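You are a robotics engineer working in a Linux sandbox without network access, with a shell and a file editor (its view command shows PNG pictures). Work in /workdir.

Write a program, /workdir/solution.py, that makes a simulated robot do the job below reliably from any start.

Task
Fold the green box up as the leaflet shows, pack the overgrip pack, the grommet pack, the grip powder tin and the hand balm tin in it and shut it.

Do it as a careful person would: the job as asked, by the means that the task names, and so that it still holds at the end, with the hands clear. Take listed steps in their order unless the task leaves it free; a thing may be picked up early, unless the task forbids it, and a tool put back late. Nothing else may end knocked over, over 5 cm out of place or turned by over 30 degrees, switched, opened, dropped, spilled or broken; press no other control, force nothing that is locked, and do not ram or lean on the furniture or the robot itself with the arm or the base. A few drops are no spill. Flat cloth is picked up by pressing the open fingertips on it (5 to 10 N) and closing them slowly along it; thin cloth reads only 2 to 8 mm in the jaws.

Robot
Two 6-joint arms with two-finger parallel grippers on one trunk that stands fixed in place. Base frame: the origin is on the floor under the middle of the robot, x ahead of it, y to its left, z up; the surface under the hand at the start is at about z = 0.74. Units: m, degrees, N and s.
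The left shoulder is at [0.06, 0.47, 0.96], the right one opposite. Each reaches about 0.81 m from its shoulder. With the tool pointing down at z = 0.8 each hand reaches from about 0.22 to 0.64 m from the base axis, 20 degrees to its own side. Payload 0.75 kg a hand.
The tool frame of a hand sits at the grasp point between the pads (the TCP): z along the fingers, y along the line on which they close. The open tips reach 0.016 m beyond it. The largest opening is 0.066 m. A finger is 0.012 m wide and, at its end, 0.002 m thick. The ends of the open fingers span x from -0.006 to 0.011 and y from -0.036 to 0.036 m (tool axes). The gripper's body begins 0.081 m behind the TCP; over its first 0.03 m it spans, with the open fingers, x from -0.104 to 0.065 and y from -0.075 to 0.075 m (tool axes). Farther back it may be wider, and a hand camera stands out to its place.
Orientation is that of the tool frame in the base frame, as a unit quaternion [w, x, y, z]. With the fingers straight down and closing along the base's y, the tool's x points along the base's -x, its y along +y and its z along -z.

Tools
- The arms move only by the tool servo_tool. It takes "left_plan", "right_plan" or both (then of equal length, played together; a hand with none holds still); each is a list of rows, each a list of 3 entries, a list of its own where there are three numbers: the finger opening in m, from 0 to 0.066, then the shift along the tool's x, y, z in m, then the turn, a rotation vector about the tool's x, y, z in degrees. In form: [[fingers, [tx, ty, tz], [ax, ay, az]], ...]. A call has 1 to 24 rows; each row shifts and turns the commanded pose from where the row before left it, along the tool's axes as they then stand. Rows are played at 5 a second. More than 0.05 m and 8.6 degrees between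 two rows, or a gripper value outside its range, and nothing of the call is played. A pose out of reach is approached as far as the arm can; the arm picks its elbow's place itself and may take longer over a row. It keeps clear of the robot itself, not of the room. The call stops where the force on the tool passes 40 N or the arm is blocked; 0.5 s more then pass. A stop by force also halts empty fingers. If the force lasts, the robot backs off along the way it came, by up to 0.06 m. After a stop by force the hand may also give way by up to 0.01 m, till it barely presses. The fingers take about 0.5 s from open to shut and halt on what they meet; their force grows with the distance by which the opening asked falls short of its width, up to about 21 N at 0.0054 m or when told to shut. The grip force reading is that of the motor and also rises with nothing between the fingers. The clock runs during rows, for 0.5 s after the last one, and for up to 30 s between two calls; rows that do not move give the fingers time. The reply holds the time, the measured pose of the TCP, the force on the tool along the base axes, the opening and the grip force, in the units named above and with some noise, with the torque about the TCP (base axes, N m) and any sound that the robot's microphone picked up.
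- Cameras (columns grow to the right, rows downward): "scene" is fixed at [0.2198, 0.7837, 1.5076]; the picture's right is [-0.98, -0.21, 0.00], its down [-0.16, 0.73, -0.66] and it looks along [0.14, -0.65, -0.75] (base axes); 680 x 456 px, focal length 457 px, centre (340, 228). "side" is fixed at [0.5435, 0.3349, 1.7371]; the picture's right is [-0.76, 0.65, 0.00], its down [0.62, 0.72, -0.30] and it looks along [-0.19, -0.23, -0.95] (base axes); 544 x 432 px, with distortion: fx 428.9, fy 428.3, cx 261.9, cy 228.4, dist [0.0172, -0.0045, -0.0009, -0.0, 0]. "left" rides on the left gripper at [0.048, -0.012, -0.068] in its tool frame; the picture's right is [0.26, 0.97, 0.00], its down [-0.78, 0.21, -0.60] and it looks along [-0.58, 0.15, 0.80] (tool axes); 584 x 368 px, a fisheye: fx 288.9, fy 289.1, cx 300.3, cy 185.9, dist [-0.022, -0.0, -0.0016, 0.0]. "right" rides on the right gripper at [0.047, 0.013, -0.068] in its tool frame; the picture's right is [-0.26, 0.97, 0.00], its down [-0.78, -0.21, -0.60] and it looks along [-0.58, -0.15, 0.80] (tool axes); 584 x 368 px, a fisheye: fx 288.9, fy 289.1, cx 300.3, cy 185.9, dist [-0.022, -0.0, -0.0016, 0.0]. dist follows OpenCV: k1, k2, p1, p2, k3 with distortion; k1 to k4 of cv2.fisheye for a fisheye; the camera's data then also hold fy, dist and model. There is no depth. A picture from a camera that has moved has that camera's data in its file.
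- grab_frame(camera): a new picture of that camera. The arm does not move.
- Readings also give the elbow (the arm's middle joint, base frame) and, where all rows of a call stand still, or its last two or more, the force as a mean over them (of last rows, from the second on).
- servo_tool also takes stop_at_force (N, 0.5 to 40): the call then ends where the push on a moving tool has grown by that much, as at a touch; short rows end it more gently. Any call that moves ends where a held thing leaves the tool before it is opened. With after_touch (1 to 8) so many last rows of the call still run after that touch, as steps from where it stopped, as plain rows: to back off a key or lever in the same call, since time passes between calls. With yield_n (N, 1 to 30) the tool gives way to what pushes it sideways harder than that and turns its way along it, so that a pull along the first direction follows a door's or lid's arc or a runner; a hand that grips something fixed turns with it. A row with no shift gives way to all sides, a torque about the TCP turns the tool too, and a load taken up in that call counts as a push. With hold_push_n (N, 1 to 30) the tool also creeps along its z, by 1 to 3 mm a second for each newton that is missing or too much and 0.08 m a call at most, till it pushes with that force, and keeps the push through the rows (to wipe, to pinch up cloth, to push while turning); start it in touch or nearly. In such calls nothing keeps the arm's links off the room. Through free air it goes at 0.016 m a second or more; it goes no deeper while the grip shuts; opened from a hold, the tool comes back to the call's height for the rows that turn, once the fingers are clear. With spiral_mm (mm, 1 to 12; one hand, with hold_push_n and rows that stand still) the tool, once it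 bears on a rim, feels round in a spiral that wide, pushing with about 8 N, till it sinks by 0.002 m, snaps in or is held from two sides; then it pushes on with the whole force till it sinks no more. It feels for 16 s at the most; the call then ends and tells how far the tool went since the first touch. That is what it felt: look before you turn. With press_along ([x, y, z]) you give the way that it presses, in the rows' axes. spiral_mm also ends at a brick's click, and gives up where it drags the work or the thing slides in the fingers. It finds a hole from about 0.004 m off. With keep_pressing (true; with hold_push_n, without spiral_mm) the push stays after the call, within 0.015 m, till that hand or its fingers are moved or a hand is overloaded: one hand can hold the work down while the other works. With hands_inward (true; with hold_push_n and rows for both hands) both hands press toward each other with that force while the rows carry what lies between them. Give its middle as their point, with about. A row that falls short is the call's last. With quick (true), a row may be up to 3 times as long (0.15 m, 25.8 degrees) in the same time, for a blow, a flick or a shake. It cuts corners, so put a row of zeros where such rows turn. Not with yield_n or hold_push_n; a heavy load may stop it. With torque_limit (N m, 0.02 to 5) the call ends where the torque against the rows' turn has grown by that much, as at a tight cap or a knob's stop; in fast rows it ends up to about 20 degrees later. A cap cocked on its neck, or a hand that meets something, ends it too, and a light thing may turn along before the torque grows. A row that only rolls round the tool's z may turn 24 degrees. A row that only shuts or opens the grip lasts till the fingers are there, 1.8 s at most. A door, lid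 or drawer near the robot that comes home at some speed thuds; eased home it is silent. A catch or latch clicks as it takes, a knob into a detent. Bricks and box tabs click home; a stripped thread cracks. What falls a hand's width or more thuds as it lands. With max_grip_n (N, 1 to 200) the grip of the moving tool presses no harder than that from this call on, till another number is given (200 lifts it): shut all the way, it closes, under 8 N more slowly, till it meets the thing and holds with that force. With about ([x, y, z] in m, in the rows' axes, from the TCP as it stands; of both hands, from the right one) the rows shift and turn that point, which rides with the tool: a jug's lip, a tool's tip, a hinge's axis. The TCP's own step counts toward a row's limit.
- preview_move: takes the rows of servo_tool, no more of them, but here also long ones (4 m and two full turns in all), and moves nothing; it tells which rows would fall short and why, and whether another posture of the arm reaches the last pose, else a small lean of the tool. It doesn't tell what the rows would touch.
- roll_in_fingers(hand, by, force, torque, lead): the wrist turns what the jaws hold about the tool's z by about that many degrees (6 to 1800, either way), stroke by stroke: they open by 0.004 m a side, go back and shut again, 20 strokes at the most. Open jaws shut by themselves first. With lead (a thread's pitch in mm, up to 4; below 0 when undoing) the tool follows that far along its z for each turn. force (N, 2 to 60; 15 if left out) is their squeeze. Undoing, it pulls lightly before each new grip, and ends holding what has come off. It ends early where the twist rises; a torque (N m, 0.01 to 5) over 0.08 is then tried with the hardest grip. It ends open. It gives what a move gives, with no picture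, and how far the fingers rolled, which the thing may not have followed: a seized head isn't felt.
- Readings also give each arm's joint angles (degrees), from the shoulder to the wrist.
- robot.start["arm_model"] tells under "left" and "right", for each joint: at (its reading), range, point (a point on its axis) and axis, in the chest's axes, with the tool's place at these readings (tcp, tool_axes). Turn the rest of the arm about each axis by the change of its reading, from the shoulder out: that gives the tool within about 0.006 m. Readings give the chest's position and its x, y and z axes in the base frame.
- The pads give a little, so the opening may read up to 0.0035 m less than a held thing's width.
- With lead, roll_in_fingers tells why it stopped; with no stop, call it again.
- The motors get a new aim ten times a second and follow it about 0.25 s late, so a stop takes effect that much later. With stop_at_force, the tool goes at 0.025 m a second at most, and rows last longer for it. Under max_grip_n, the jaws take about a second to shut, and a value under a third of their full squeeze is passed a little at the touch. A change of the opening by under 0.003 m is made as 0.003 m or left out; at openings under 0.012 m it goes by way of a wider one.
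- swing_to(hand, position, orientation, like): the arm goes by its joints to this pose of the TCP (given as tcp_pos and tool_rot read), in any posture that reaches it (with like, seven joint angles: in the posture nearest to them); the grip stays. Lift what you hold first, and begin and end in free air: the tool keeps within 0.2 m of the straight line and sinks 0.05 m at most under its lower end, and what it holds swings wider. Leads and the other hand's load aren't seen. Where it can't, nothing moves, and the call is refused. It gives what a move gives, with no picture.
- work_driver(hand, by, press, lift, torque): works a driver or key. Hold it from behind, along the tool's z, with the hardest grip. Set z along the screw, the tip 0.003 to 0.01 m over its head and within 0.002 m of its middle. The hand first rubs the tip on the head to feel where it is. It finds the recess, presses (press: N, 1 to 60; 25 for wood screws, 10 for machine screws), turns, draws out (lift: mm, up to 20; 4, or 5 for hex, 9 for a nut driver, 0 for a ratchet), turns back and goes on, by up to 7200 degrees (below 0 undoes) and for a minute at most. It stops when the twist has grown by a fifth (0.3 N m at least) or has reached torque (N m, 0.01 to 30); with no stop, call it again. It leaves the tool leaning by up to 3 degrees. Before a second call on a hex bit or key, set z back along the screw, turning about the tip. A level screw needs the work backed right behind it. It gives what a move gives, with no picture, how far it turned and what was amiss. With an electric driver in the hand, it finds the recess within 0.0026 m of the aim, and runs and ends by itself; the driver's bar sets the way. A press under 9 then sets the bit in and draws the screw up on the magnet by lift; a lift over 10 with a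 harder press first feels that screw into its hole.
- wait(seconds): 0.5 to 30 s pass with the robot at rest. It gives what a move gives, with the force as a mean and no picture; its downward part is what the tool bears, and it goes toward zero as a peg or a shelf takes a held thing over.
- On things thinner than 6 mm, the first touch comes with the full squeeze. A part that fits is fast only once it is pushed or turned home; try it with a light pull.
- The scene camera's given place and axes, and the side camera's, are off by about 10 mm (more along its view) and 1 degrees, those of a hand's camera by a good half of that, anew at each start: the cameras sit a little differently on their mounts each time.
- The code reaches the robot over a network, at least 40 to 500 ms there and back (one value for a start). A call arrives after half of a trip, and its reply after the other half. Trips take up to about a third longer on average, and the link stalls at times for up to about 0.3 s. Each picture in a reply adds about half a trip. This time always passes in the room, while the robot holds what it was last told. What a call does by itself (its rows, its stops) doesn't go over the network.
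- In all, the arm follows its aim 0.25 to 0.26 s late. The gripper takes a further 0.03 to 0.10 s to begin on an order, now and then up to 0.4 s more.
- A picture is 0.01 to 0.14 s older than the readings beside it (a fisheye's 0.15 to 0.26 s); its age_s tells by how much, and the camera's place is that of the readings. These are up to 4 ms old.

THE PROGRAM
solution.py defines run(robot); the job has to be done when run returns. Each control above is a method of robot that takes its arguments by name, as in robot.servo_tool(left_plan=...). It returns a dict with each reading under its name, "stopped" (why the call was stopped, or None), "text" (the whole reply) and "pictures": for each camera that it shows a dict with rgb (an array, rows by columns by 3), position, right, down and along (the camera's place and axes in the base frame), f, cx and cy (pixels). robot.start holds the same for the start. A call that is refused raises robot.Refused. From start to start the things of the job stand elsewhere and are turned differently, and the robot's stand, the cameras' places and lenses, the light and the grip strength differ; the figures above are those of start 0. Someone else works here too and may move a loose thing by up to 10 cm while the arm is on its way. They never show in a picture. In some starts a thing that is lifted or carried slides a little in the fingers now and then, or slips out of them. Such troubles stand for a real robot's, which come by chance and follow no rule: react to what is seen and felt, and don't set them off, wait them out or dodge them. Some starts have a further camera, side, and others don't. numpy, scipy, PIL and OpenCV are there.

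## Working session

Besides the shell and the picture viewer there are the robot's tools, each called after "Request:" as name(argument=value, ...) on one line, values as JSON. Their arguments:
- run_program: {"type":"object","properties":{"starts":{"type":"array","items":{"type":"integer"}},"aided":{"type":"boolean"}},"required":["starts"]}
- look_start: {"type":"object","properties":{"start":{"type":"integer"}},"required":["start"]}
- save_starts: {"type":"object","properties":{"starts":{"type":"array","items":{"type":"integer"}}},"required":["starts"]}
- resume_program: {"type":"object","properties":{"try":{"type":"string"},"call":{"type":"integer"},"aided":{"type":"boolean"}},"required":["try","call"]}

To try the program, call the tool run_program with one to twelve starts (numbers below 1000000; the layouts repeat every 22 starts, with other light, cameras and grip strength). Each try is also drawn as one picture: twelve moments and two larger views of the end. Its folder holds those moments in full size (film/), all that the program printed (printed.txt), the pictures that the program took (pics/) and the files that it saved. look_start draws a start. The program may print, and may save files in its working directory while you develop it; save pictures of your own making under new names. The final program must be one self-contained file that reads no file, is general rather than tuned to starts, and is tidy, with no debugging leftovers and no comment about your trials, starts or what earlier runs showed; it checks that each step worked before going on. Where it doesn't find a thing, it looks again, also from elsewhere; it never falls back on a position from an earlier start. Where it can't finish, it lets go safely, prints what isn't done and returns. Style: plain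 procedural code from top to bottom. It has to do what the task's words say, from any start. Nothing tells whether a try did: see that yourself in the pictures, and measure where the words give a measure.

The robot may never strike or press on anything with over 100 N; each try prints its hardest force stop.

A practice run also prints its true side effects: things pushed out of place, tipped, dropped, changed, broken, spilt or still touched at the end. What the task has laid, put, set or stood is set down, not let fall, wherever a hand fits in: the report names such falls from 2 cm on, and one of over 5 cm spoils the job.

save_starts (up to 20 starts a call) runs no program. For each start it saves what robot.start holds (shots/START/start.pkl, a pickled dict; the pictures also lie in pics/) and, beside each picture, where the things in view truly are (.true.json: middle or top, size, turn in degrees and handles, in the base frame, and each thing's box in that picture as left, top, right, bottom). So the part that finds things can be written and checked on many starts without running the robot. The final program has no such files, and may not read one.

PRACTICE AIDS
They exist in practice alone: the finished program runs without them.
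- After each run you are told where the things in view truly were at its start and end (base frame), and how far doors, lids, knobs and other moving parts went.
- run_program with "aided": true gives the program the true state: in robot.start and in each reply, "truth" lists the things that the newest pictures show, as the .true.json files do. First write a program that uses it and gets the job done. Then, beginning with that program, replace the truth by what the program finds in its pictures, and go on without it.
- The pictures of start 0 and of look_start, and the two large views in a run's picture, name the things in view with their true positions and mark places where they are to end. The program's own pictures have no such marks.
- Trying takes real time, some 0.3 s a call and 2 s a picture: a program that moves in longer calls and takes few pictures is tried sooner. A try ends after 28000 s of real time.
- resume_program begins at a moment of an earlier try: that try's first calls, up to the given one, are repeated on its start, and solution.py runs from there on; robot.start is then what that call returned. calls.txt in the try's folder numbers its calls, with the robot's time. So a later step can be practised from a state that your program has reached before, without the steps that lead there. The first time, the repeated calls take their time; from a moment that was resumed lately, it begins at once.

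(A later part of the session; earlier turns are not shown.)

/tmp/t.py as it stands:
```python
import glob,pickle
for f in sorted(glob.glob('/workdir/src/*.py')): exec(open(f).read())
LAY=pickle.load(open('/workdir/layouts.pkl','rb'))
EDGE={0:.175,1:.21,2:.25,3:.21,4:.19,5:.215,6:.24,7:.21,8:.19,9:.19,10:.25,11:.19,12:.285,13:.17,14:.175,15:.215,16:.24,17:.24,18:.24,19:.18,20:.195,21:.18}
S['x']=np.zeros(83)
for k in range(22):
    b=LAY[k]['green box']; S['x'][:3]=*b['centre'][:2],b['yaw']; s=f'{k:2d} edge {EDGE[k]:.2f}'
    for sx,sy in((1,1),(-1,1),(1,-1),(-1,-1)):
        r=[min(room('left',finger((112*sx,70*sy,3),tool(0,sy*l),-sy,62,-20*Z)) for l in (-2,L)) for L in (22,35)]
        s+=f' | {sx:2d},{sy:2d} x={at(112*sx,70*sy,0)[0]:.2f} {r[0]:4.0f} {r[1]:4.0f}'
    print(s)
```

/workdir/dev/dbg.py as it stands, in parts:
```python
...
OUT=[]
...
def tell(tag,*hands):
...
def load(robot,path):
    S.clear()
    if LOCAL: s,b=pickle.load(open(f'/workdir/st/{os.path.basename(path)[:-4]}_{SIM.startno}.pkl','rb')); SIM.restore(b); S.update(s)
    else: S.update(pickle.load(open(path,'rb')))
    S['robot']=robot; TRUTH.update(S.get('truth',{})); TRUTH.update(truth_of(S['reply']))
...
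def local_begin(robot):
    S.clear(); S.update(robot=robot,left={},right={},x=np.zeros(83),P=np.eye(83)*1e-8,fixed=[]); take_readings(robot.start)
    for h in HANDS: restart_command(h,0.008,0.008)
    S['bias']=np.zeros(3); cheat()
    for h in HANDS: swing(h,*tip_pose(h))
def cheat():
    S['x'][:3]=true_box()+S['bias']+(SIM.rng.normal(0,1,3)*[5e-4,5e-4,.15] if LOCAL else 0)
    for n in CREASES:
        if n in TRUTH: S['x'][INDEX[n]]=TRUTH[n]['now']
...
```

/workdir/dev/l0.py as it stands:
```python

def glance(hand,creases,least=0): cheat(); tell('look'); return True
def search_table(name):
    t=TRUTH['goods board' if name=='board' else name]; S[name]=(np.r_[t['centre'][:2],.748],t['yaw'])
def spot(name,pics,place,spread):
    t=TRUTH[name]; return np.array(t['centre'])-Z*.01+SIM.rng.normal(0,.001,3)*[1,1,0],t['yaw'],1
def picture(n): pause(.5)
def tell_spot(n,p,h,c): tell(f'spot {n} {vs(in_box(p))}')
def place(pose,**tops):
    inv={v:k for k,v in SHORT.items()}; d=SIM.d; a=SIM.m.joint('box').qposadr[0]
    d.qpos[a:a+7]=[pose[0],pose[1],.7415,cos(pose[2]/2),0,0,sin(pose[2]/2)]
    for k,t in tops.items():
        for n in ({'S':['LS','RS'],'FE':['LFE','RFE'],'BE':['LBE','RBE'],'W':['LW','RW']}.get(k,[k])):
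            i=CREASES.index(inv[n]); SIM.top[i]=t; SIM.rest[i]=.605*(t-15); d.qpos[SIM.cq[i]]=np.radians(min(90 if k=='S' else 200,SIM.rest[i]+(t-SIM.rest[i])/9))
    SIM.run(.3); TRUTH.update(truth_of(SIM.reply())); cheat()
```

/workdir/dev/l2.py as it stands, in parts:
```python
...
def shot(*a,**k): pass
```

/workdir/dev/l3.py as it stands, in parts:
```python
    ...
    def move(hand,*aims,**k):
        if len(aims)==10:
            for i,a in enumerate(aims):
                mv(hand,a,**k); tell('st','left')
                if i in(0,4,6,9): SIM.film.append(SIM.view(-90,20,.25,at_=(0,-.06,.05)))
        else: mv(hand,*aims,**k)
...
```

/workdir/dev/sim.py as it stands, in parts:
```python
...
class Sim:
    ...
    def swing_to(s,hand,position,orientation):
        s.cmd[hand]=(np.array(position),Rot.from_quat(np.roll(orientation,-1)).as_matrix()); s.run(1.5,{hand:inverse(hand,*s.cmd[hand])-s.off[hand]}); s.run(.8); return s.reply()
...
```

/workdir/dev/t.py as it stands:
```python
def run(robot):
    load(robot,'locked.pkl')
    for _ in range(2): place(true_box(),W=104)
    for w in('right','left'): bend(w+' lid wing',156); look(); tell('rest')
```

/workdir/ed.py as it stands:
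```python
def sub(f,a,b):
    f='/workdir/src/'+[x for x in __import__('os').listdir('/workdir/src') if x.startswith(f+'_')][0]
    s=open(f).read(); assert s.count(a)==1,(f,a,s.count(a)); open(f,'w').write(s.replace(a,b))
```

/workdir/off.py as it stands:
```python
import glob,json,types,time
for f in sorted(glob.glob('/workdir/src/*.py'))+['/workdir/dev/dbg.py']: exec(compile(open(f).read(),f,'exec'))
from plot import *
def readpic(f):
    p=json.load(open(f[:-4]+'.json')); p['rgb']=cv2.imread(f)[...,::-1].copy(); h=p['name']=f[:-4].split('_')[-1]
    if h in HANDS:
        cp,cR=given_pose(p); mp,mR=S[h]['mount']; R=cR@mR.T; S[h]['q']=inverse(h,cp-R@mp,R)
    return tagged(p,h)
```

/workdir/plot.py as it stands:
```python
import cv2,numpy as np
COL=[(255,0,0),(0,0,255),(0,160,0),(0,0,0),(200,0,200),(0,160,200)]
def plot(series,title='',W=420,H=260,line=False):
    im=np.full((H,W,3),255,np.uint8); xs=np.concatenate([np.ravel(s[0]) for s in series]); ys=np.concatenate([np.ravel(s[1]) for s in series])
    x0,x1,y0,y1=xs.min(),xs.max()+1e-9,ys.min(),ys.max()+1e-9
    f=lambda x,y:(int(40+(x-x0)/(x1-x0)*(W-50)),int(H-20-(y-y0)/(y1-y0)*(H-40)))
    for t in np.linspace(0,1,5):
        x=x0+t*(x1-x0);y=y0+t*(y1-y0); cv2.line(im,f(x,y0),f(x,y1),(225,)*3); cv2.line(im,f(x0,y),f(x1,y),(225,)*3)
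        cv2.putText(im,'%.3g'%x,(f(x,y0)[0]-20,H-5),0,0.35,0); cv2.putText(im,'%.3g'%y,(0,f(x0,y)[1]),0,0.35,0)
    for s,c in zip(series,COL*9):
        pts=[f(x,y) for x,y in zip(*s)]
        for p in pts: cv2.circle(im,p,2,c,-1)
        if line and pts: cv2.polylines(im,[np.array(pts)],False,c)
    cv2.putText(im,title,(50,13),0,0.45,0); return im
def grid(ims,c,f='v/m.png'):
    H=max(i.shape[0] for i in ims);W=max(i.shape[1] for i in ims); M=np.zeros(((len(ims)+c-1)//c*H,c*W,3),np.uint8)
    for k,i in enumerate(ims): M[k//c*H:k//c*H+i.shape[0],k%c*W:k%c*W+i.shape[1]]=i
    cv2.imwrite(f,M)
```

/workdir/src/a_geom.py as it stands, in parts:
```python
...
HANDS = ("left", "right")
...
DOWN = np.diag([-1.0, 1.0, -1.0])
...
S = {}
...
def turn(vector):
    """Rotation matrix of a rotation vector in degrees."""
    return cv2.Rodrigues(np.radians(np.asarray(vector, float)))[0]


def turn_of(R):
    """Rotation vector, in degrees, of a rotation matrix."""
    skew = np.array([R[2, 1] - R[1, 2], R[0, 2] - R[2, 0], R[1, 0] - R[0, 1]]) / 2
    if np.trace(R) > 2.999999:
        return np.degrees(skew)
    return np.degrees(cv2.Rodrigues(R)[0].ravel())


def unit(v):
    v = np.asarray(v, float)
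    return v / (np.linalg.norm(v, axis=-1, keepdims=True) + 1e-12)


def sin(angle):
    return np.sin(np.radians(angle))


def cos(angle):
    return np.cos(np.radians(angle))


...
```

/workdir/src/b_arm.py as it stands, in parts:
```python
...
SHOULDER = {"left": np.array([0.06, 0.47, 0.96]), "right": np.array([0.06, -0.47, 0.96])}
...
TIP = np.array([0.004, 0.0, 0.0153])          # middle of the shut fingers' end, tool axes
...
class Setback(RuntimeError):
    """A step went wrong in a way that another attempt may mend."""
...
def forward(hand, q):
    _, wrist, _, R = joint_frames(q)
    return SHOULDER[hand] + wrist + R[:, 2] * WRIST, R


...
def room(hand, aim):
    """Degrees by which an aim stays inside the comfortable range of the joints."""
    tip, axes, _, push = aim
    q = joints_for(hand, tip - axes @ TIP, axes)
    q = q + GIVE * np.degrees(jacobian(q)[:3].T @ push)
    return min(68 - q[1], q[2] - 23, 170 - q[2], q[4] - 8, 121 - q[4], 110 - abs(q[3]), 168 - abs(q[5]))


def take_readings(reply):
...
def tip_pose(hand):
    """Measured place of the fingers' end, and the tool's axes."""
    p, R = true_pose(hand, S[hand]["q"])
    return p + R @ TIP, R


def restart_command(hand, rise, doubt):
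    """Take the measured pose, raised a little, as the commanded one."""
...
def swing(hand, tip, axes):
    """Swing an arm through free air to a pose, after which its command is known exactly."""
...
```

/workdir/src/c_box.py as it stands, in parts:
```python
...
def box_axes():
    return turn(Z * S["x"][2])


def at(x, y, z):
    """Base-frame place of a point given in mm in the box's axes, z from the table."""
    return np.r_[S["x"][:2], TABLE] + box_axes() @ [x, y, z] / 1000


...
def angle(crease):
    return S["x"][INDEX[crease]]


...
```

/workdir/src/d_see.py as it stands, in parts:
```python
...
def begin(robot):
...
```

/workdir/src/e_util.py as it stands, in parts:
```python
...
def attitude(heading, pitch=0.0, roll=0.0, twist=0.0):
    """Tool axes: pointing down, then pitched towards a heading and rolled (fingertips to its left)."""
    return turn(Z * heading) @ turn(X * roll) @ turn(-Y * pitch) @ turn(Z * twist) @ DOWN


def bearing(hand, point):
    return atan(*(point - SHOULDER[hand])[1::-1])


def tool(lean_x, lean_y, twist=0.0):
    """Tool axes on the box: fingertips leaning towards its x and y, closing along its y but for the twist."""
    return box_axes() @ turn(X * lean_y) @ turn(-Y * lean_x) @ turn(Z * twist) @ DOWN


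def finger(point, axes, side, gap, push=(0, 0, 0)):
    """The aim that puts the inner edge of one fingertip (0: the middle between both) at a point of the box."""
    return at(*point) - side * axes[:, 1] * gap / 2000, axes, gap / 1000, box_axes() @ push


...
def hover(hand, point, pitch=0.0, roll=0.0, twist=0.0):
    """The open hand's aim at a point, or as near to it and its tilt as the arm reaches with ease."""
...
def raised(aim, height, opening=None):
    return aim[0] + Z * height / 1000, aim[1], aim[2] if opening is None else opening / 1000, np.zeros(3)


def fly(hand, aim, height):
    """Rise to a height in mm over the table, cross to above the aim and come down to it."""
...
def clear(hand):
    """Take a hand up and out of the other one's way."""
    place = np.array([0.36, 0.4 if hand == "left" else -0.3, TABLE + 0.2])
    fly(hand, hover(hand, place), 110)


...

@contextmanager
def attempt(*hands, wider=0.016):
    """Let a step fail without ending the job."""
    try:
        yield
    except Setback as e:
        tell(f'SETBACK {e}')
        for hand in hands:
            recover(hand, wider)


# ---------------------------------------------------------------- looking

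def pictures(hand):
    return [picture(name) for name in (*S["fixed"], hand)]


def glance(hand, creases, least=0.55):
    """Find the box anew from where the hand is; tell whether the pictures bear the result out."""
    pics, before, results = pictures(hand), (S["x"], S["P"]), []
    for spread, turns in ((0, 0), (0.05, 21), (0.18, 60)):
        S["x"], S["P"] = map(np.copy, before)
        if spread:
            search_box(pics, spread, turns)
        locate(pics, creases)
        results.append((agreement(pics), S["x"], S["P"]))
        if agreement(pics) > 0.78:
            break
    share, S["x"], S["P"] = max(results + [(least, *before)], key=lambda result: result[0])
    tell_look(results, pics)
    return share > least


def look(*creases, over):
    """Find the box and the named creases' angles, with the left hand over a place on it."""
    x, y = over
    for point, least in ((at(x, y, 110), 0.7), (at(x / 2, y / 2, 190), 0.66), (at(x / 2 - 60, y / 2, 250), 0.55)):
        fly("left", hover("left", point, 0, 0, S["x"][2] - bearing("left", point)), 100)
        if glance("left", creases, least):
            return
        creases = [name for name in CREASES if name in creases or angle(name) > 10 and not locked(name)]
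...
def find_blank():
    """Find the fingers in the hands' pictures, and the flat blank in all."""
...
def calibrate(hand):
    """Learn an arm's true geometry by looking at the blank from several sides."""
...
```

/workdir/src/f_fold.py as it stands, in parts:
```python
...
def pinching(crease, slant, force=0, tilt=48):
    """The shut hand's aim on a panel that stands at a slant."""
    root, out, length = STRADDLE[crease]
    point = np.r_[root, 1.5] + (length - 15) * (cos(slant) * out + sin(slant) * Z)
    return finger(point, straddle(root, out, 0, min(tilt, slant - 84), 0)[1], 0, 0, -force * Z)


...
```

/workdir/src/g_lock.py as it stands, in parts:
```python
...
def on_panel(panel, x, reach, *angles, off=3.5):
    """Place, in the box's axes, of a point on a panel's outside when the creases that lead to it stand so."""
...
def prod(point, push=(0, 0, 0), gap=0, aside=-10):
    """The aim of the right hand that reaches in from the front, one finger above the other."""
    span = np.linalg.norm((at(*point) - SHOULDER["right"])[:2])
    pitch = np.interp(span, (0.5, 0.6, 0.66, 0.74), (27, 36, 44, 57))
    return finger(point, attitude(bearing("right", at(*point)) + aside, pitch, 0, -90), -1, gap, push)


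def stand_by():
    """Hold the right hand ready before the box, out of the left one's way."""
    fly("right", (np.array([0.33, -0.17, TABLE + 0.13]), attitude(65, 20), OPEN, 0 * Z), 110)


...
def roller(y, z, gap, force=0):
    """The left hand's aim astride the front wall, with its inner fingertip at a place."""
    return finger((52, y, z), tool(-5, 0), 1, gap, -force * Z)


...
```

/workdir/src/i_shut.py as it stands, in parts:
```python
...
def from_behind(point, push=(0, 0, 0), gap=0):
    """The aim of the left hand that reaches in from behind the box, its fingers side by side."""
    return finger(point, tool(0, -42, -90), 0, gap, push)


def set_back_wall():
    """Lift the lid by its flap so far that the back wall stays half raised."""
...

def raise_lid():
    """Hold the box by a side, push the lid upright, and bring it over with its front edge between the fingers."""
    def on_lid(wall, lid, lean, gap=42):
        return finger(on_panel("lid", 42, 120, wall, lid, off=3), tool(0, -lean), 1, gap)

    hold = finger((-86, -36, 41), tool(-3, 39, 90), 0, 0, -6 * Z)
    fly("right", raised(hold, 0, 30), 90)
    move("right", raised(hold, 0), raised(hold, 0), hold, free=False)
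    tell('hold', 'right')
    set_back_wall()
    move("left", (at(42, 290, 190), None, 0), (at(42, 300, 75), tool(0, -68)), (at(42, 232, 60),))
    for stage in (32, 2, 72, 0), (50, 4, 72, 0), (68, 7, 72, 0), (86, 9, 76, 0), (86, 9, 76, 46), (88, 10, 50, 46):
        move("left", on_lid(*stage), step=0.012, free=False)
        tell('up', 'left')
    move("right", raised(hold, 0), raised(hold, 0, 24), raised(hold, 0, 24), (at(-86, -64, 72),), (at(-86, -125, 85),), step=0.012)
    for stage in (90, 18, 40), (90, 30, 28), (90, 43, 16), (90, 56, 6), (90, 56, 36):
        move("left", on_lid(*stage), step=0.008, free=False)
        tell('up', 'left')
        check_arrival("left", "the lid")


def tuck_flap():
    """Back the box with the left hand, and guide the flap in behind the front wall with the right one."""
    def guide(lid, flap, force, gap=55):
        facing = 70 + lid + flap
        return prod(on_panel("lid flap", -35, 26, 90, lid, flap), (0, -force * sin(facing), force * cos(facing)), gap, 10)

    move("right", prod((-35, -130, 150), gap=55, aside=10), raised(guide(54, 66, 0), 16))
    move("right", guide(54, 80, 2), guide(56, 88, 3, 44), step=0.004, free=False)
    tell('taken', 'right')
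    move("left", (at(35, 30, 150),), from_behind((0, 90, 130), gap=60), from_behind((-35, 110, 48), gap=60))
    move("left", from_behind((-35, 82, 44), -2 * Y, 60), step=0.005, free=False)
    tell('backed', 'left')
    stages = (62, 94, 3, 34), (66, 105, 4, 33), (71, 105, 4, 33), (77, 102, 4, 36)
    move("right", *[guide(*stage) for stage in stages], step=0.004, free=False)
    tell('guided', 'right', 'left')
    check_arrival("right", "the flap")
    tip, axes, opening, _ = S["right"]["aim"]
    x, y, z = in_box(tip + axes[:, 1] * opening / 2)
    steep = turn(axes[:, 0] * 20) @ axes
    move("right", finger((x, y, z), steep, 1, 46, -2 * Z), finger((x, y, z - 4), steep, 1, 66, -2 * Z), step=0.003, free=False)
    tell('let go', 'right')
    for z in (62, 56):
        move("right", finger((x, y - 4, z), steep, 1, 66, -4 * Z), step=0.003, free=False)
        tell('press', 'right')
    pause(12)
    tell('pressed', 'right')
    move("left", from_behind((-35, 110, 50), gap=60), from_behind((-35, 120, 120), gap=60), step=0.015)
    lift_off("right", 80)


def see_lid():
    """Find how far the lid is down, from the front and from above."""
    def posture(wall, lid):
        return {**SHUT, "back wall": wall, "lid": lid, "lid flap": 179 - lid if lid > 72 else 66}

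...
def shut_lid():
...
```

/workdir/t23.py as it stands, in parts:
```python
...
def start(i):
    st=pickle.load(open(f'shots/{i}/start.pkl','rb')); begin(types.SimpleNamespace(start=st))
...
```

```bash
cd /workdir && python - <<'E'
from ed import sub
sub('g','''    move("left", *map(rolling, range(36, 83, 9)), roller(-71, 17, 0), roller(-73, 17, 0), step=0.003, free=False)
    tell('rolled', 'left'); shot('both', (180, 10, .3))
    for gap in (35, 30, 35):
        if S["left"]["opening"] > 0.014:
''','''    for gap in (35, 30, 35):
        if S["left"]["opening"] > 0.014:
            move("left", *map(rolling, range(36, 83, 9)), roller(-71, 17, 0), roller(-73, 17, 0), step=0.003, free=False)
            tell('rolled', 'left'); shot('both', (180, 10, .3))
        if S["left"]["opening"] > 0.014:
''')
sub('b','''    take_readings(S["robot"].swing_to(hand=hand, position=p.tolist(), orientation=[cos(half), *unit(spin) * sin(half)]))
    restart_command(hand, 0.0, 0.0005)
    S[hand]["command"] = (p, turn(spin))
''','''    quaternion = [cos(half), *unit(spin) * sin(half)]
    with suppress(S["robot"].Refused):
        take_readings(S["robot"].swing_to(hand=hand, position=p.tolist(), orientation=quaternion))
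        restart_command(hand, 0.0, 0.0005)
        S[hand]["command"] = (p, turn(spin))
''')
sub('e','''    with suppress(S["robot"].Refused):
        swing(hand, *tip_pose(hand))
''','''    swing(hand, *tip_pose(hand))
''')
sub('e','''            swing(pic["name"], forward(pic["name"], S[pic["name"]]["q"])[0], DOWN)
''','')
sub('j','''    find_blank()
    for hand, other in (HANDS, HANDS[::-1]):
        move(other, ([0.3, SHOULDER[other][1] * 0.9, 1.0], attitude(0)), step=0.04)
        calibrate(hand)
''','''    find_blank()
    for hand, other in (HANDS, HANDS[::-1]):
        move(other, ([0.3, SHOULDER[other][1] * 0.9, 1.0], attitude(0)), step=0.04)
        swing(hand, *tip_pose(hand))
        calibrate(hand)
''')
sub('b','''def swing(hand, tip, axes):
    """Swing an arm through free air to a pose, after which its command is known exactly."""
    p = np.asarray(tip) - axes @ TIP
    spin = turn_of(axes)
''','''def settle(hand):
    """Swing an arm to just above where it is, after which its command is known exactly."""
    p, axes = forward(hand, S[hand]["q"])
    p, spin = p + 0.012 * Z, turn_of(axes)
''')
sub('e','swing(hand, *tip_pose(hand))','settle(hand)')
sub('j','swing(hand, *tip_pose(hand))','settle(hand)')
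sub('i','''    fly("left", pinching(0, 0, 72, 40), 90)
    move("left", pinching(0, 0, 72), pinching(0, 0, 72), free=False)
''','''    fly("left", pinching(0, 0, 68, 62), 90)
    move("left", *[pinching(0, 0, 72)] * 3, free=False)
''')
sub('i','''    tell('lifted', 'left')
''','''    tell('lifted', 'left')
    if S["left"]["opening"] < 0.0008:
        raise Setback("the flap is not in the hand")
''')
sub('i','''    postures = [posture(88, lid) for lid in (94, 88, 82, 76, 68, 58, 50)] + [posture(70, 55), posture(52, 46)]
''','''    postures = [posture(88, lid) for lid in (94, 88, 82, 76, 68, 58, 50)]
    postures += [posture(*angles) for angles in ((70, 55), (52, 46), (48, 25), (44, 4), (22, 0), (0, 0))]
''')
sub('i','''    clear("right")
    look(over=(0, 40))
    clear("left")
    raise_lid()
    tuck_flap()
    see_lid()
    if angle("lid") < 86:
        raise RuntimeError("the lid does not stay shut")
''','''    clear("right")
    look(over=(0, 40))
    for _ in range(4):
        clear("left")
        with attempt("left", "right", wider=0.03):
            raise_lid()
            tuck_flap()
        see_lid()
        if angle("lid") > 86:
            return
    raise RuntimeError("the lid does not stay shut")
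''')
E
sed -i 's/swing(h,\*tip_pose(h))/settle(h)/' dev/dbg.py; sed -n 1,3p runs/060_start111/calls.txt; python - <<'E'
import pickle
L=pickle.load(open('/workdir/runs/060_start111/log.pkl','rb')); print(L[0]['text'][:900])
E
ls dev | tr '\n' ' '; cat dev/l2.py dev/l3.py 2>/dev/null; cat t28.py
```

```text
1 0.8 s swing_to
t: 0.8
left_tcp_pos: [0.2897, -0.0109, 1.0496]
left_tool_rot: [0.001, 0.001, 1.0, -0.003]
left_contact_force: [-5.1, 10.3, -3.1]
left_torque: [-0.28, -0.2, 0.05]
left_opening: 0.0661
left_finger_force: 0.1
left_joint angles: [64.4, 48.4, 0.0, 14.9, 0.1, 116.5, 64.4]
left_elbow: [0.174, 0.232, 1.115]
right_tcp_pos: [0.3536, -0.3122, 0.9994]
right_tool_rot: [-0.007, -0.002, 1.0, -0.005]
right_contact_force: [-9.4, -4.1, -5.2]
right_torque: [0.2, -0.25, -0.08]
right_opening: 0.0661
right_finger_force: 0.0
right_joint angles: [28.3, -3.0, 0.0, 105.3, -0.1, 78.8, 28.1]
right_elbow: [0.0979, -0.449, 1.2632]
chest position: [-0.0, -0.0002, 0.9601]
chest axes: [[1.0, 0.0, 0.0], [0.0, 1.0, 0.0], [0.0, 0.0, 1.0]]
base.py cam.py dbg.py e2.py e3.py l0.py l1.py l2.py l3.py l4.py m1.py main.py noside.py outline.py r0.py r1.py r2.py r3.py sim.py t.py x1.py x2.py x3.py x60.py x_prim.py y0.py y1.py y2.py y3.py y4.py y5.py y6.py y7.py y8.py z1.py z1l.py def roll_inner(): pass
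def press_tabs(): pass
mv=move
def move(hand,*aims,**k):
    if hand=='right' and len(aims)>5:
        mv(hand,*aims[:4],**k)
        for a in aims[4:]: mv(hand,a,**k); tell('st','right'); SIM.film.append(SIM.view(180,3,.2,at_=(-.05,-.08,.05)))
    else: mv(hand,*aims,**k)
def shot(*a,**k): pass

def run(robot):
    local_begin(robot); search_table('board'); clear('right')
    for _ in range(3): place(clear_of_board(.38,.2,215),LS=146,RS=120,LFE=102,RFE=148,LBE=148,RBE=102); TOLD.update({SHORT[n]:TRUTH[n]['now'] for n in SHORT if n in TRUTH})
    global move
    mv=move
    def move(hand,*aims,**k):
        if len(aims)==10:
            for i,a in enumerate(aims):
                mv(hand,a,**k); tell('st','left')
                if i in(0,4,6,9): SIM.film.append(SIM.view(-90,20,.25,at_=(0,-.06,.05)))
        else: mv(hand,*aims,**k)
    turn_ear(-1,-1); tell('end')
exec(open('replay.py').read().split("if __name")[0])
run=sys.argv[1]; S.update(pickle.load(open(f'runs/{run}/shut_lid.pkl','rb')))
pics=list(looks(run))[-1][1]; ims=[]
for p in pics:
    u,v=np.int32(project(p,camera_pose(p),at(0,0,30))); im=cv2.copyMakeBorder(overlay(p,2),400,400,400,400,0); ims.append(im[2*v+220:2*v+580,2*u+220:2*u+580])
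grid(ims,4)
```

```bash
cd /workdir && python - <<'E'
from ed import sub
sub('j','''        settle(hand)
        calibrate(hand)
''','''        calibrate(hand)
''')
sub('j','''    clear("right")
''','''    clear("right")
    for hand in HANDS:
        settle(hand)
''')
sub('b','''for aim in track) < -3:''','''for aim in track) < min(0, room(hand, S[hand]["aim"])) - 3:''')
E
cat > t39.py <<'E'
exec(open('off.py').read())
class Fake:
    Refused=KeyError
    def servo_tool(s,**k): return None
def tk(r):
    for h in HANDS: S[h]['q']=S[h]['aim_q']
    S['reply']=dict(text='',stopped=None)
real=take_readings; out=[]
for d in sorted(glob.glob('shots/*')):
    r=Fake(); r.start=pickle.load(open(d+'/start.pkl','rb')); take_readings=real; begin(r); take_readings=tk
    rm=[round(room(h,S[h]['aim'])) for h in HANDS]; t=[x for f in glob.glob(d+'/pics/*true.json') for x in (lambda j:j if isinstance(j,list) else j['things'])(json.load(open(f))) if x['name']=='green box'][0]
    S['x'][:3]=[*t['centre'][:2],t['yaw']]; z=[round(tip_pose(h)[0][2],2) for h in HANDS]
    try:
        for hand,other in (HANDS,HANDS[::-1]):
            move(other, ([0.3, SHOULDER[other][1] * 0.9, 1.0], attitude(0)), step=0.04); way=1 if hand=='left' else -1
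            for x, y, z_, pitch, roll, twist in ((0, 110, 110, -5, 0, -70), (-30, 100, 80, 25, 10, -30), (-30, 80, 90, 0, 0, 70),(-20, 120, 80, 35, -10, 50), (0, 100, 70, 5, 0, 0)):
                fly(hand, hover(hand, at(x, way * y, z_), pitch + 5 * (way < 0), way * roll, way * twist), 0)
    except Setback as e: print(d,e,OUT[-1])
    out.append((min(rm),min(z),d[6:]))
print(sorted(out)[:8])
E
python t39.py; ls -t st | head -30 | tr '\n' ' '; sed -n 1,200p lsim.py | head -30
```

```text
[(17, np.float64(1.01), '2'), (20, np.float64(0.95), '19'), (20, np.float64(0.97), '1'), (20, np.float64(0.97), '70006'), (21, np.float64(0.97), '70005'), (21, np.float64(1.02), '4'), (23, np.float64(0.98), '612348'), (23, np.float64(0.99), '999999')]
inner_5.pkl inner_3.pkl inner_4.pkl inner_2.pkl inner_0.pkl inner_1.pkl loose.pkl lock_front_0.pkl inner_7.pkl inner_6.pkl inner_10.pkl inner_8.pkl shut_lid_2.pkl pack_2.pkl pack_1.pkl fold_lid_flaps_2.pkl fold_lid_flaps_1.pkl lock_front_1.pkl lock_front_2.pkl packed_0.pkl wings_0.pkl back_0.pkl locked_0.pkl locked_2.pkl locked_1.pkl ears2_1.pkl ears2_0.pkl ears_1.pkl ears_0.pkl sides_1.pkl """python lsim.py exp.py[,more.py] start [start...] : runs the experiment's run() in the local sim"""
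import glob,sys,time,os
os.environ['OMP_NUM_THREADS']=os.environ['OPENBLAS_NUM_THREADS']='1'
for f in sorted(glob.glob('/workdir/src/*.py'))+['dev/dbg.py','dev/sim.py']+sys.argv[1].split(','): exec(compile(open(f).read(),f,'exec'))
from plot import grid
LOCAL=True
os.system('rm -f /workdir/v/m.png')
def shot(tag,*views,**k):
    if os.environ.get('V'):
        for v in views or [(-60,30)]: SIM.film.append(SIM.view(*v,tag=tag,**k))
for n in sys.argv[2:]:
    t=time.time(); SIM=Sim(int(n),**eval(os.environ.get('P','{}'))); print(f'--- start {n} k={SIM.k:.2f} mu={SIM.mu:.2f}')
    try: run(Counting(SIM))
    except RuntimeError as e: print('ERROR',e)
    print(f'sim {SIM.d.time:.0f}s real {time.time()-t:.0f}s hardest {SIM.hardest:.0f}',SIM.notes or '')
    if SIM.film: grid(SIM.film,int(os.environ['V']))
```

```bash
cd /workdir && python - <<'E'
import pickle,glob,numpy as np
for d in sorted(glob.glob('shots/*'),key=lambda d:int(d[6:])%22):
    s=pickle.load(open(d+'/start.pkl','rb'))
    if int(d[6:])%22<5: print(d[6:],int(d[6:])%22,s['left_tcp_pos'],s['left_joint angles'],s['right_tcp_pos'])
E
cat runs/060_start111/pics/000_left.json | head -c 300
```

```text
70004 0 [0.3347, 0.1167, 1.0375] [52.2, 18.1, 0.0, 69.9, -0.1, 92.6, 52.1] [0.3851, -0.162, 0.9856]
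412346 0 [0.3393, 0.1017, 1.0383] [52.8, 21.4, 0.0, 64.7, 0.0, 94.6, 52.8] [0.3728, -0.188, 0.9778]
0 0 [0.3389, 0.1036, 1.032] [52.8, 21.0, 0.0, 66.5, 0.0, 93.2, 52.7] [0.3255, -0.1373, 1.0321]
22 0 [0.3404, 0.0977, 1.0292] [53.0, 22.3, 0.0, 65.0, 0.0, 93.4, 52.9] [0.3247, -0.1394, 1.0149]
612348 0 [0.2688, 0.1089, 1.0778] [59.9, 12.2, 0.0, 70.8, 0.0, 97.7, 59.9] [0.3971, -0.1968, 0.9922]
812350 0 [0.3945, 0.1392, 0.9752] [44.7, 23.6, 0.0, 73.2, 0.0, 83.8, 44.6] [0.3307, -0.1247, 0.9833]
23 1 [0.2894, -0.0015, 0.9452] [64.0, 37.0, 0.0, 56.6, 0.0, 87.3, 63.8] [0.357, -0.3094, 1.0017]
70005 1 [0.2896, -0.0127, 0.9825] [64.6, 40.3, 0.0, 43.5, 0.0, 97.1, 64.5] [0.3538, -0.3218, 1.049]
1 1 [0.3531, 0.0236, 0.9869] [56.7, 40.3, 0.0, 42.6, 0.0, 98.0, 56.5] [0.3927, -0.386, 1.0036]
2 2 [0.3344, 0.2516, 1.0661] [38.6, -1.2, 0.0, 90.4, 0.0, 91.5, 38.5] [0.3518, -0.0382, 1.0246]
70006 2 [0.3529, 0.3188, 0.982] [27.3, -3.2, 0.0, 108.9, 0.0, 74.9, 27.3] [0.2833, -0.0631, 1.0673]
1234 2 [0.3901, 0.3499, 1.0686] [20.0, -1.2, 0.0, 89.8, 0.0, 92.0, 19.9] [0.2827, -0.0637, 1.0499]
3 3 [0.3507, 0.0482, 1.0035] [55.4, 33.9, 0.0, 50.9, 0.0, 96.1, 55.3] [0.3873, -0.3263, 1.0429]
70007 3 [0.3439, 0.0859, 1.0242] [53.6, 25.1, 0.0, 61.6, 0.0, 94.2, 53.4] [0.3507, -0.2281, 1.0533]
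4 4 [0.3959, 0.3034, 1.0312] [26.4, 3.6, 0.0, 91.1, -0.1, 85.9, 26.3] [0.2777, -0.0839, 1.074]
{"position": [0.2431, -0.0234, 1.1115], "right": [-0.2561, 0.9666, 0.0037], "down": [0.7764, 0.2034, 0.5965], "along": [0.5759, 0.1556, -0.8026], "f": 288.9, "cx": 300.3, "cy": 185.9, "fy": 289.1, "dist": [-0.022, -0.0, -0.0016, 0.0], "model": "fisheye", "age_s": 0.193}
```

```bash
cd /workdir && sed -e "s#sorted(glob.glob('shots/\*'))#['shots/1']#" -e "s#take_readings=real; begin#r.start.update({k:v for k,v in pickle.load(open('runs/060_start111/log.pkl','rb'))[0].items() if k.startswith('left_')}); take_readings=real; begin#" t39.py > v/t.py; python v/t.py
python - <<'E'
from ed import sub
import re
s=open('/workdir/src/i_shut.py').read()
a=s.index('def raise_lid'); b=s.index('def tuck_flap')
s=s[:a]+'''@contextmanager
def box_held():
    """Hold the box by its near side with the right hand for a while."""
    hold = finger((-86, -36, 41), tool(-3, 39, 90), 0, 0, -6 * Z)
    fly("right", raised(hold, 0, 30), 90)
    move("right", raised(hold, 0), raised(hold, 0), hold, free=False)
    tell('hold', 'right')
    yield
    move("right", raised(hold, 0), *[raised(hold, 0, 24)] * 2, (at(-86, -64, 72),), (at(-86, -125, 85),), step=0.012)


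def raise_lid():
    """Push the lid upright, and bring it over with its front edge between the fingers."""
    def on_lid(wall, lid, lean, gap=42):
        return finger(on_panel("lid", 42, 120, wall, lid, off=3), tool(0, -lean), 1, gap)

    with box_held():
        if angle("back wall") < 15:
            set_back_wall()
        else:
            fly("left", finger((42, 290, 200), tool(0, 0), 0, 0), 200)
        move("left", (at(42, 290, 190), None, 0), (at(42, 300, 75), tool(0, -68)), (at(42, 232, 60),))
        for stage in (32, 2, 72, 0), (50, 4, 72, 0), (68, 7, 72, 0), (86, 9, 76, 0), (86, 9, 76, 46), (88, 10, 50, 46):
            move("left", on_lid(*stage), step=0.012, free=False)
            tell('up', 'left')
    for stage in (90, 18, 40), (90, 30, 28), (90, 43, 16), (90, 56, 6), (90, 56, 36):
        move("left", on_lid(*stage), step=0.008, free=False)
        tell('up', 'left')
        check_arrival("left", "the lid")


def right_back_wall():
    """Stand the back wall up under a lid that has sprung open, with the fingers astride the lid's hinge."""
    def on_hinge(wall, lid, lean, gap, force):
        return finger(on_panel("lid", -15, 16, wall, lid, off=3), tool(0, -lean), 1, gap, (0, -force / 2, -force))

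    with box_held():
        fly("left", finger((-15, 190, 70), tool(0, -65), 0, 0), 150)
        for stage in (40, 40, 65, 0, 0), (65, 46, 65, 0, 2), (80, 50, 55, 0, 4), (90, 55, 45, 0, 5), (90, 55, 42, 28, 5):
            move("left", on_hinge(*stage), step=0.006, free=False)
            tell('up', 'left')


'''+s[b:]
open('/workdir/src/i_shut.py','w').write(s)
sub('i','def tuck_flap():','def tuck_flap(backed):')
sub('i','''    move("left", (at(35, 30, 150),), from_behind((0, 90, 130), gap=60), from_behind((-35, 110, 48), gap=60))
    move("left", from_behind((-35, 82, 44), -2 * Y, 60), step=0.005, free=False)
''','''    if not backed:
        move("left", (at(35, 30, 150),), from_behind((0, 90, 130), gap=60), from_behind((-35, 110, 48), gap=60))
        move("left", from_behind((-35, 82, 44), -2 * Y, 60), step=0.005, free=False)
''')
sub('i','''    move("left", from_behind((-35, 110, 50), gap=60), from_behind((-35, 120, 120), gap=60), step=0.015)
''','''    move("left", (S["left"]["aim"][0] + box_axes() @ [0, 0.028, 0.006], None, None, 0 * Z), (at(-35, 120, 120),), step=0.015)
''')
sub('i','''            raise_lid()
            tuck_flap()
''','''            sprung = angle("lid") > 35
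            if sprung:
                right_back_wall()
            else:
                raise_lid()
            tuck_flap(backed=sprung)
''')
E
cat > dev/l5.py <<'E'

def see_lid():
    stand_by(); fly("left", hover("left", at(-60, 0, 250), -10, 0, S["x"][2] - bearing("left", at(-60, 0, 0))), 250); cheat(); tell('see')
ca=check_arrival; FAIL=[os.environ.get('FAIL','the flap')]
def check_arrival(h,w):
    if w in FAIL: FAIL.clear(); raise Setback('test')
    ca(h,w)
tl=tell
def tell(t,*h):
    tl(t,*h)
    if t in FAIL: FAIL.clear(); raise Setback('test')
def run(robot):
    load(robot,'pack.pkl'); shut_lid()
E
FAIL=backed python lsim.py dev/l0.py,dev/l5.py 2 | ./flt 130 | tail -n +12
```

```text
[(-8, np.float64(0.99), '1')]
[244] up: B=90 Lid=17 Fl=66 LS=90 LBE=90 RBE=90 y=157 |l miss 0,-0,-1 g43/1 |L1/Lid:2 L-1/Fl:2 
[245] up: Lid=29 |l miss -0,-0,-1 g43/1 |L1/Lid:1 L-1/Fl:1 
[246] up: Lid=42 |l miss 0,-0,-2 g43/1 |L1/Lid:1 L-1/Fl:1 
[247] up: Lid=55 Fl=62 |l miss -0,-0,-2 g43/0 |L1/Lid:1 
[248] up: |l miss -0,0,-2 g43/0 |L1/Lid:1 
[250] taken: B=85 Lid=65 Fl=67 |r miss -0,-1,-2 g44/0 |Fl/R-1:2 
[252] backed: B=88 Lid=63 Fl=73 |l miss -1,1,1 g61/1 |B/L-1:5 Fl/R-1:3 
[252] SETBACK test: 
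[262] see: B=50 Lid=34 Fl=61 
[266] hold: B=48 LS=91 x=357 y=158 |r miss 0,0,0 g3/20 |LS/R1:21 LS/R-1:20 LS/T:3 I/LS:2 
[270] up: |l miss -1,-1,-3 g-2/16 |LS/R1:21 LS/R-1:21 LS/T:3 I/LS:2 
[271] up: |l miss -2,-1,-2 g-2/16 |LS/R1:21 LS/R-1:21 LS/T:3 I/LS:2 
[272] up: B=50 |l miss -0,-0,-3 g-2/16 |LS/R1:21 LS/R-1:20 LS/T:3 I/LS:2 
[273] up: B=64 Lid=41 |l miss -1,-0,-3 g-2/16 |LS/R1:21 LS/R-1:20 LS/T:3 I/LS:2 
[274] up: |l miss -0,-0,-2 g46/0 |LS/R1:21 LS/R-1:20 LS/T:2 I/LS:2 
[275] up: Lid=43 |l miss -1,-0,-2 g46/0 |LS/R1:21 LS/R-1:20 LS/T:2 I/LS:2 
[277] up: B=70 Lid=46 LS=90 |l miss -0,-1,-1 g43/0 |L1/Lid:1 
[278] up: B=75 Lid=50 |l miss -1,0,-2 g43/0 |L1/Lid:1 
[279] up: B=81 Lid=56 |l miss 0,-1,-2 g43/0 |L1/Lid:1 
[280] up: B=85 Lid=63 |l miss 0,-1,-1 g43/0 |L1/Lid:1 
[281] up: Lid=61 |l miss -2,0,-2 g43/0 |L1/Lid:1 
[283] taken: Lid=65 Fl=63 |r miss -1,-0,-1 g44/0 |Fl/R-1:2 
[285] backed: B=90 Lid=60 Fl=75 |l miss 1,2,-0 g61/1 |B/L1:6 Fl/R-1:3 
[286] guided: Lid=73 Fl=98 |r miss 1,2,9 g35/2 |l miss 2,2,-0 g61/1 |B/L1:9 Lid/R1:4 Fl/R-1:10 I/Fl:7 
[287] let go: Lid=78 Fl=61 y=156 |r miss -1,-0,-1 g66/1 |Lid/R1:2 B/LBE:1 B/RBE:1 
[288] press: Lid=85 Fl=43 |r miss -1,1,2 g66/0 |B/L1:3 Lid/R1:6 Fl/T:4 B/LBE:1 B/RBE:1 
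[289] press: Fl=39 |r miss -1,2,7 g66/0 |B/L1:5 Lid/R1:11 Fl/R-1:2 Fl/T:8 
[290] pressed: |r miss -0,2,6 g66/0 |B/L1:3 Lid/R1:10 Fl/R-1:2 Fl/T:9 
[294] see: B=45 Lid=45 Fl=56 
[298] hold: LS=91 x=355 y=160 yaw=-5 |r miss 0,1,-1 g3/20 |LS/R1:21 LS/R-1:20 LS/T:3 I/LS:2 
[301] up: |l miss -1,0,-0 g-2/16 |LS/R1:21 LS/R-1:20 LS/T:3 I/LS:2 
[302] up: B=69 Lid=46 |l miss -1,-0,-3 g-2/16 |L1/Lid:1 L-1/Lid:1 LS/R1:21 LS/R-1:20 LS/T:3 I/LS:2 
[303] up: B=86 Lid=28 |l miss -0,3,-1 g-2/16 |L-1/Lid:7 Fl/right d405:1 LS/R1:20 LS/R-1:20 LS/T:3 I/LS:2 !!{'lid flap/right d405':
[304] up: B=90 Lid=26 Fl=35 x=356 y=157 yaw=-6 |l miss 3,8,1 g-2/15 |L1/Lid:1 L-1/Lid:19 Fl/right d405:2 LS/R1:22 LS/R-1:20 LS/T:3
[305] up: Lid=29 Fl=21 x=360 y=149 yaw=-10 |l miss 9,16,-5 g26/6 |board/F:4 L-1/Lid:18 Fl/right d405:3 LS/R1:23 LS/R-1:20 LS/T:3 I
[308] taken: B=82 Lid=63 Fl=83 LS=90 x=358 yaw=-8 |r miss 0,-0,-1 g44/0 |Fl/R-1:3 LBE/LW:8 RBE/RW:8 !!{'board/front wall': (18.7),
[308] backed: |l miss 0,-1,0 g28/0 |Fl/R-1:3 LBE/LW:8 RBE/RW:8 
[309] guided: B=86 Lid=80 Fl=73 x=361 y=162 yaw=-11 |r miss -1,1,4 g35/0 |l miss 0,-1,0 g28/0 |Fl/R-1:6 F/Fl:4 LBE/LW:2 RBE/RW:2 
[310] let go: B=89 Lid=81 Fl=61 |r miss -1,-1,-2 g66/0 |Lid/R1:1 
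[311] press: B=88 Lid=87 Fl=39 |r miss -0,2,3 g66/0 |Lid/R1:6 Fl/T:4 
[312] press: Lid=89 Fl=27 |r miss 0,2,6 g66/1 |Lid/R1:11 Fl/T:7 LBE/LW:4 RBE/RW:5 
[313] pressed: |r miss 1,2,6 g66/1 |Lid/R1:12 Fl/T:7 LBE/LW:5 RBE/RW:5 
[317] see: B=49 Lid=51 Fl=54 
[321] hold: LS=91 x=359 y=165 yaw=-9 |r miss 0,-0,-0 g3/20 |LS/R1:20 LS/R-1:21 LS/T:2 I/LS:2 
[324] up: |l miss -0,-1,0 g-2/16 |LS/R1:20 LS/R-1:21 LS/T:2 I/LS:2 
[325] up: B=65 |l miss -1,-1,-1 g-2/16 |L1/Lid:1 LS/R1:20 LS/R-1:20 LS/T:3 I/LS:2 
[326] up: B=83 Lid=27 Fl=75 |l miss -1,3,1 g-2/16 |L-1/Lid:12 Fl/right d405:3 LS/R1:20 LS/R-1:20 LS/T:3 I/LS:2 !!{'lid flap/right 
[327] up: B=90 Lid=17 Fl=81 y=163 |l miss 2,9,2 g-2/15 |L-1/Lid:22 Fl/right d405:4 LS/R1:21 LS/R-1:20 LS/T:3 I/LS:2 B/LBE:4 B/RBE:
[328] up: Lid=28 Fl=21 x=363 y=157 yaw=-13 |l miss 7,16,-6 g26/7 |L-1/Lid:18 Fl/right d405:3 LS/R1:24 LS/R-1:23 LS/T:2 I/LS:2 B/LB
[331] taken: B=79 Lid=57 Fl=62 LS=90 x=358 y=150 yaw=-11 |r miss -1,4,1 g44/1 |board/F:3 Lid/R1:1 LBE/LW:6 RBE/RW:6 !!{'lid flap/r
[331] backed: |l miss -1,-2,1 g28/0 |board/F:3 Lid/R1:1 LBE/LW:6 RBE/RW:6 
[332] guided: Lid=60 Fl=80 y=152 |r miss -1,19,40 g46/20 |l miss -1,-2,1 g28/0 |Lid/R1:31 Fl/R-1:16 LBE/LW:37 RBE/RW:37 
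[332] SETBACK the flap is caught: 
[342] see: B=52 Lid=53 Fl=61 LBE=89 RBE=89 x=356 !!{'board/front wall': (1.5)} 
ERROR the lid does not stay shut
sim 843s real 52s hardest 39 
```

```bash
cd /workdir && python - <<'E'
from ed import sub
s=open('/workdir/src/i_shut.py').read()
a=s.index('@contextmanager\ndef box_held'); b=s.index('def tuck_flap')
s=s[:a]+'''def raise_lid():
    """Hold the box by a side, push the lid upright, and bring it over with its front edge between the fingers."""
    def on_lid(wall, lid, lean, gap=42):
        return finger(on_panel("lid", 42, 120, wall, lid, off=3), tool(0, -lean), 1, gap)

    hold = finger((-86, -36, 41), tool(-3, 39, 90), 0, 0, -6 * Z)
    fly("right", raised(hold, 0, 30), 90)
    move("right", raised(hold, 0), raised(hold, 0), hold, free=False)
    tell('hold', 'right')
    if angle("back wall") < 15:
        set_back_wall()
    else:
        fly("left", finger((42, 290, 190), tool(0, 0), 0, 0), 190)
    move("left", (at(42, 290, 190), None, 0), (at(42, 300, 75), tool(0, -68)), (at(42, 232, 60),))
    for stage in (32, 2, 72, 0), (50, 4, 72, 0), (68, 7, 72, 0), (86, 9, 76, 0), (86, 9, 76, 46), (88, 10, 50, 46):
        move("left", on_lid(*stage), step=0.012, free=False)
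        tell('up', 'left')
    move("right", raised(hold, 0), *[raised(hold, 0, 24)] * 2, (at(-86, -64, 72),), (at(-86, -125, 85),), step=0.012)
    for stage in (90, 18, 40), (90, 30, 28), (90, 43, 16), (90, 56, 6), (90, 56, 36):
        move("left", on_lid(*stage), step=0.008, free=False)
        tell('up', 'left')
        check_arrival("left", "the lid")


def right_back_wall():
    """Stand the back wall up under a lid that has sprung open, with the fingers astride the lid's hinge."""
    def on_hinge(wall, lid, lean, gap, force):
        return finger(on_panel("lid", -15, 16, wall, lid, off=3), tool(0, -lean), 1, gap, (0, -force / 3, -force))

    fly("right", prod((-15, -100, 40)), 80)
    move("right", prod((-15, -81, 40)), step=0.006, free=False)
    fly("left", finger((-15, 190, 70), tool(0, -60), 0, 0), 190)
    for stage in (40, 40, 60, 0, 0), (65, 46, 60, 0, 2), (80, 50, 55, 0, 4), (90, 55, 45, 0, 5), (90, 55, 42, 28, 5):
        move("left", on_hinge(*stage), step=0.006, free=False)
        tell('up', 'left')
    move("right", prod((-25, -135, 55)))


'''+s[b:]
open('/workdir/src/i_shut.py','w').write(s)
sub('i','sprung = angle("lid") > 35','sprung = angle("lid") > 20')
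E
FAIL=backed python lsim.py dev/l0.py,dev/l5.py 2 | ./flt 130 | tail -n +20 | head -32
```

```text
[262] see: B=50 Lid=34 Fl=61 
[269] up: |l miss -1,-1,-0 g-2/16 |F/R1:1 
[270] up: B=69 |l miss -2,0,-3 g-2/16 |L-1/Lid:1 F/R1:1 
[271] up: B=84 Lid=36 |l miss -2,1,-3 g-2/16 |L-1/Lid:3 F/R1:2 
[272] up: B=90 Lid=53 |l miss -2,3,-3 g-2/16 |L1/Lid:9 F/R1:10 B/LBE:3 B/RBE:3 
[273] up: y=156 |l miss -1,3,-3 g28/1 |L1/Lid:7 F/R1:10 B/LBE:2 B/RBE:2 !!{'lid flap/right fisheye': (0.6)} 
[276] taken: B=89 Lid=56 Fl=86 y=154 |r miss -1,-1,-3 g44/0 |L1/Lid:2 Fl/R-1:3 
[276] backed: |l miss -1,1,-2 g28/0 |L1/Lid:2 Fl/R-1:3 
[277] guided: B=86 Lid=77 Fl=83 x=361 y=161 yaw=-9 |r miss -0,3,10 g35/1 |l miss -2,-1,-2 g28/0 |L1/Lid:6 Fl/R-1:19 Fl/T:13 LBE/LW
[278] let go: B=90 Lid=79 Fl=61 |r miss -1,-0,-2 g66/1 |Lid/R1:1 
[279] press: Lid=85 Fl=43 |r miss -1,1,3 g66/0 |Lid/R1:6 Fl/T:4 
[280] press: B=88 Lid=89 Fl=29 |r miss -1,4,6 g66/0 |Lid/R1:9 Fl/T:6 
[281] pressed: |r miss -1,4,6 g66/1 |Lid/R1:9 Fl/T:6 
[285] see: B=48 Lid=49 Fl=55 
[292] up: |l miss 0,0,0 g-2/16 |F/R1:1 
[293] up: B=62 |l miss -0,2,-1 g-2/16 |L-1/Lid:1 F/R1:1 
[294] up: B=76 Lid=56 |l miss -0,3,-2 g-2/16 |L1/Lid:6 F/R1:3 LBE/LW:3 RBE/RW:3 
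[295] up: B=88 Lid=61 |l miss -1,1,-2 g-2/16 |L1/Lid:4 F/R1:2 
[296] up: B=86 Lid=67 Fl=59 |l miss -1,1,-2 g28/0 |L1/Lid:5 Fl/R1:1 
[299] taken: |r miss -1,-1,-3 g44/0 |L1/Lid:3 
[299] backed: |l miss -1,1,-2 g28/0 |L1/Lid:3 
[300] guided: Lid=83 Fl=66 x=364 y=169 yaw=-10 |r miss -0,1,5 g35/0 |l miss -2,-1,-2 g28/0 |Fl/R-1:5 F/Fl:3 LBE/LW:2 RBE/RW:2 
[301] let go: B=89 Lid=81 Fl=61 |r miss -0,-1,-2 g66/0 |Lid/R1:1 
[302] press: Lid=86 Fl=43 |r miss -1,0,3 g66/0 |Lid/R1:5 Fl/T:4 
[303] press: B=87 Lid=89 Fl=30 |r miss -0,3,7 g66/0 |Lid/R1:10 Fl/T:6 LBE/LW:2 RBE/RW:3 
[304] pressed: |r miss -0,2,7 g66/0 |Lid/R1:10 Fl/T:6 LBE/LW:3 RBE/RW:3 
[308] see: B=49 Lid=50 Fl=54 
[315] up: |l miss 0,-0,-1 g-2/16 |F/R1:1 
[316] up: B=63 |l miss -0,0,-2 g-2/16 |L-1/Lid:1 F/R1:1 
[317] up: B=78 Lid=54 |l miss -0,1,-2 g-2/16 |L1/Lid:2 F/R1:1 
[318] up: B=88 Lid=59 |l miss -0,1,-2 g-2/16 |L1/Lid:4 F/R1:1 
[319] up: B=86 Lid=68 Fl=58 |l miss -0,1,-3 g28/0 |L1/Lid:4 Fl/R1:1 
```

```bash
cd /workdir && python - <<'E'
from ed import sub
sub('i','on_panel("lid", -15, 16, wall, lid, off=3), tool(0, -lean), 1, gap, (0, -force / 3, -force))','on_panel("lid", -25, 11, wall, lid, off=3), tool(0, -58), 1, gap, (0, -force / 3, -force))')
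sub('i','def on_hinge(wall, lid, lean, gap, force)','def on_hinge(wall, lid, gap, force)')
sub('i','(40, 40, 60, 0, 0), (65, 46, 60, 0, 2), (80, 50, 55, 0, 4), (90, 55, 45, 0, 5), (90, 55, 42, 28, 5)','(40, 40, 0, 0), (65, 46, 0, 1), (80, 50, 0, 2), (90, 52, 0, 3), (90, 52, 22, 3)')
sub('i','finger((-15, 190, 70), tool(0, -60), 0, 0)','finger((-25, 190, 70), tool(0, -58), 0, 0)')
sub('i','''    if not backed:
        move(''','''    if astride:
        move("left", finger((-25, 79, 44), tool(0, -58), -1, 40, -2 * Y), step=0.005, free=False)
    else:
        move(''')
sub('i','def tuck_flap(backed)','def tuck_flap(astride)')
sub('i','backed=sprung','astride=sprung')
E
for f in backed "the flap"; do for s in 2 1; do FAIL=$f python lsim.py dev/l0.py,dev/l5.py $s | ./flt 130 | sed -n '/SETBACK/,$p' | grep -vE "press:|let go" | head -12 | grep -v "up: |"; done; done
```

```text
[252] SETBACK test: 
[262] see: B=50 Lid=34 Fl=61 
[270] up: B=68 |l miss -2,0,-2 g-2/16 |L-1/Lid:2 F/R1:1 
[271] up: B=83 |l miss -2,1,-2 g-2/16 |L-1/Lid:2 F/R1:2 
[272] up: B=90 Lid=46 |l miss -2,3,-2 g-2/15 |L1/Lid:11 F/R1:10 B/LBE:3 B/RBE:3 
[273] up: Lid=49 |l miss -2,2,-2 g22/0 |L1/Lid:9 F/R1:9 B/LBE:3 B/RBE:2 !!{'lid flap/right fisheye': (0.3)} 
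[276] taken: y=154 |r miss -2,-0,-1 g45/4 |L1/Lid:3 Lid/R1:4 Fl/R-1:4 
[277] backed: B=89 Lid=52 Fl=59 |l miss 3,-5,12 g43/10 |L-1/Lid:27 Lid/R1:4 Fl/R-1:4 
[278] guided: B=84 Lid=69 Fl=66 LW=94 RW=94 |r miss -1,8,22 g53/20 |l miss 4,-0,12 g42/9 |L-1/Lid:28 Lid/R1:31 Fl/R-1:21 LBE/LW:18
[278] SETBACK the flap is caught: 
[288] see: B=51 Lid=39 Fl=59 x=361 y=159 
[243] SETBACK test: 
[253] see: B=50 Lid=34 Fl=60 
[261] up: B=65 |l miss 1,1,-1 g-2/16 |L-1/Lid:1 F/R1:1 
[262] up: B=80 |l miss 1,2,-1 g-2/16 |L-1/Lid:2 F/R1:2 
[263] up: B=90 |l miss 1,1,0 g-2/16 |L1/Lid:3 F/R1:2 
[264] up: Lid=39 |l miss 1,2,-2 g22/1 |L1/Lid:4 F/R1:3 
[267] taken: B=84 Lid=57 Fl=56 y=103 |r miss -0,0,1 g47/10 |L1/Lid:6 Lid/R1:11 Fl/R-1:11 
[268] STOP: force 
[268] SETBACK force: force 
[278] see: B=50 Lid=35 
[253] SETBACK test: 
[263] see: Fl=93 
[277] taken: |r miss -1,-1,-4 g44/0 |I/Fl:2 LBE/LW:1 RBE/RW:1 
[278] STOP: force 
[278] SETBACK force: force 
[288] see: 
[295] up: y=158 |l miss -0,-0,-1 g-2/16 |F/R1:1 I/Fl:2 LBE/LW:1 RBE/RW:1 
[244] SETBACK test: 
[254] see: B=87 Lid=81 Fl=93 
[268] taken: |r miss -1,0,-3 g44/0 |I/Fl:3 LBE/LW:1 RBE/RW:1 
[269] STOP: force 
[269] SETBACK force: force 
[279] see: 
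```

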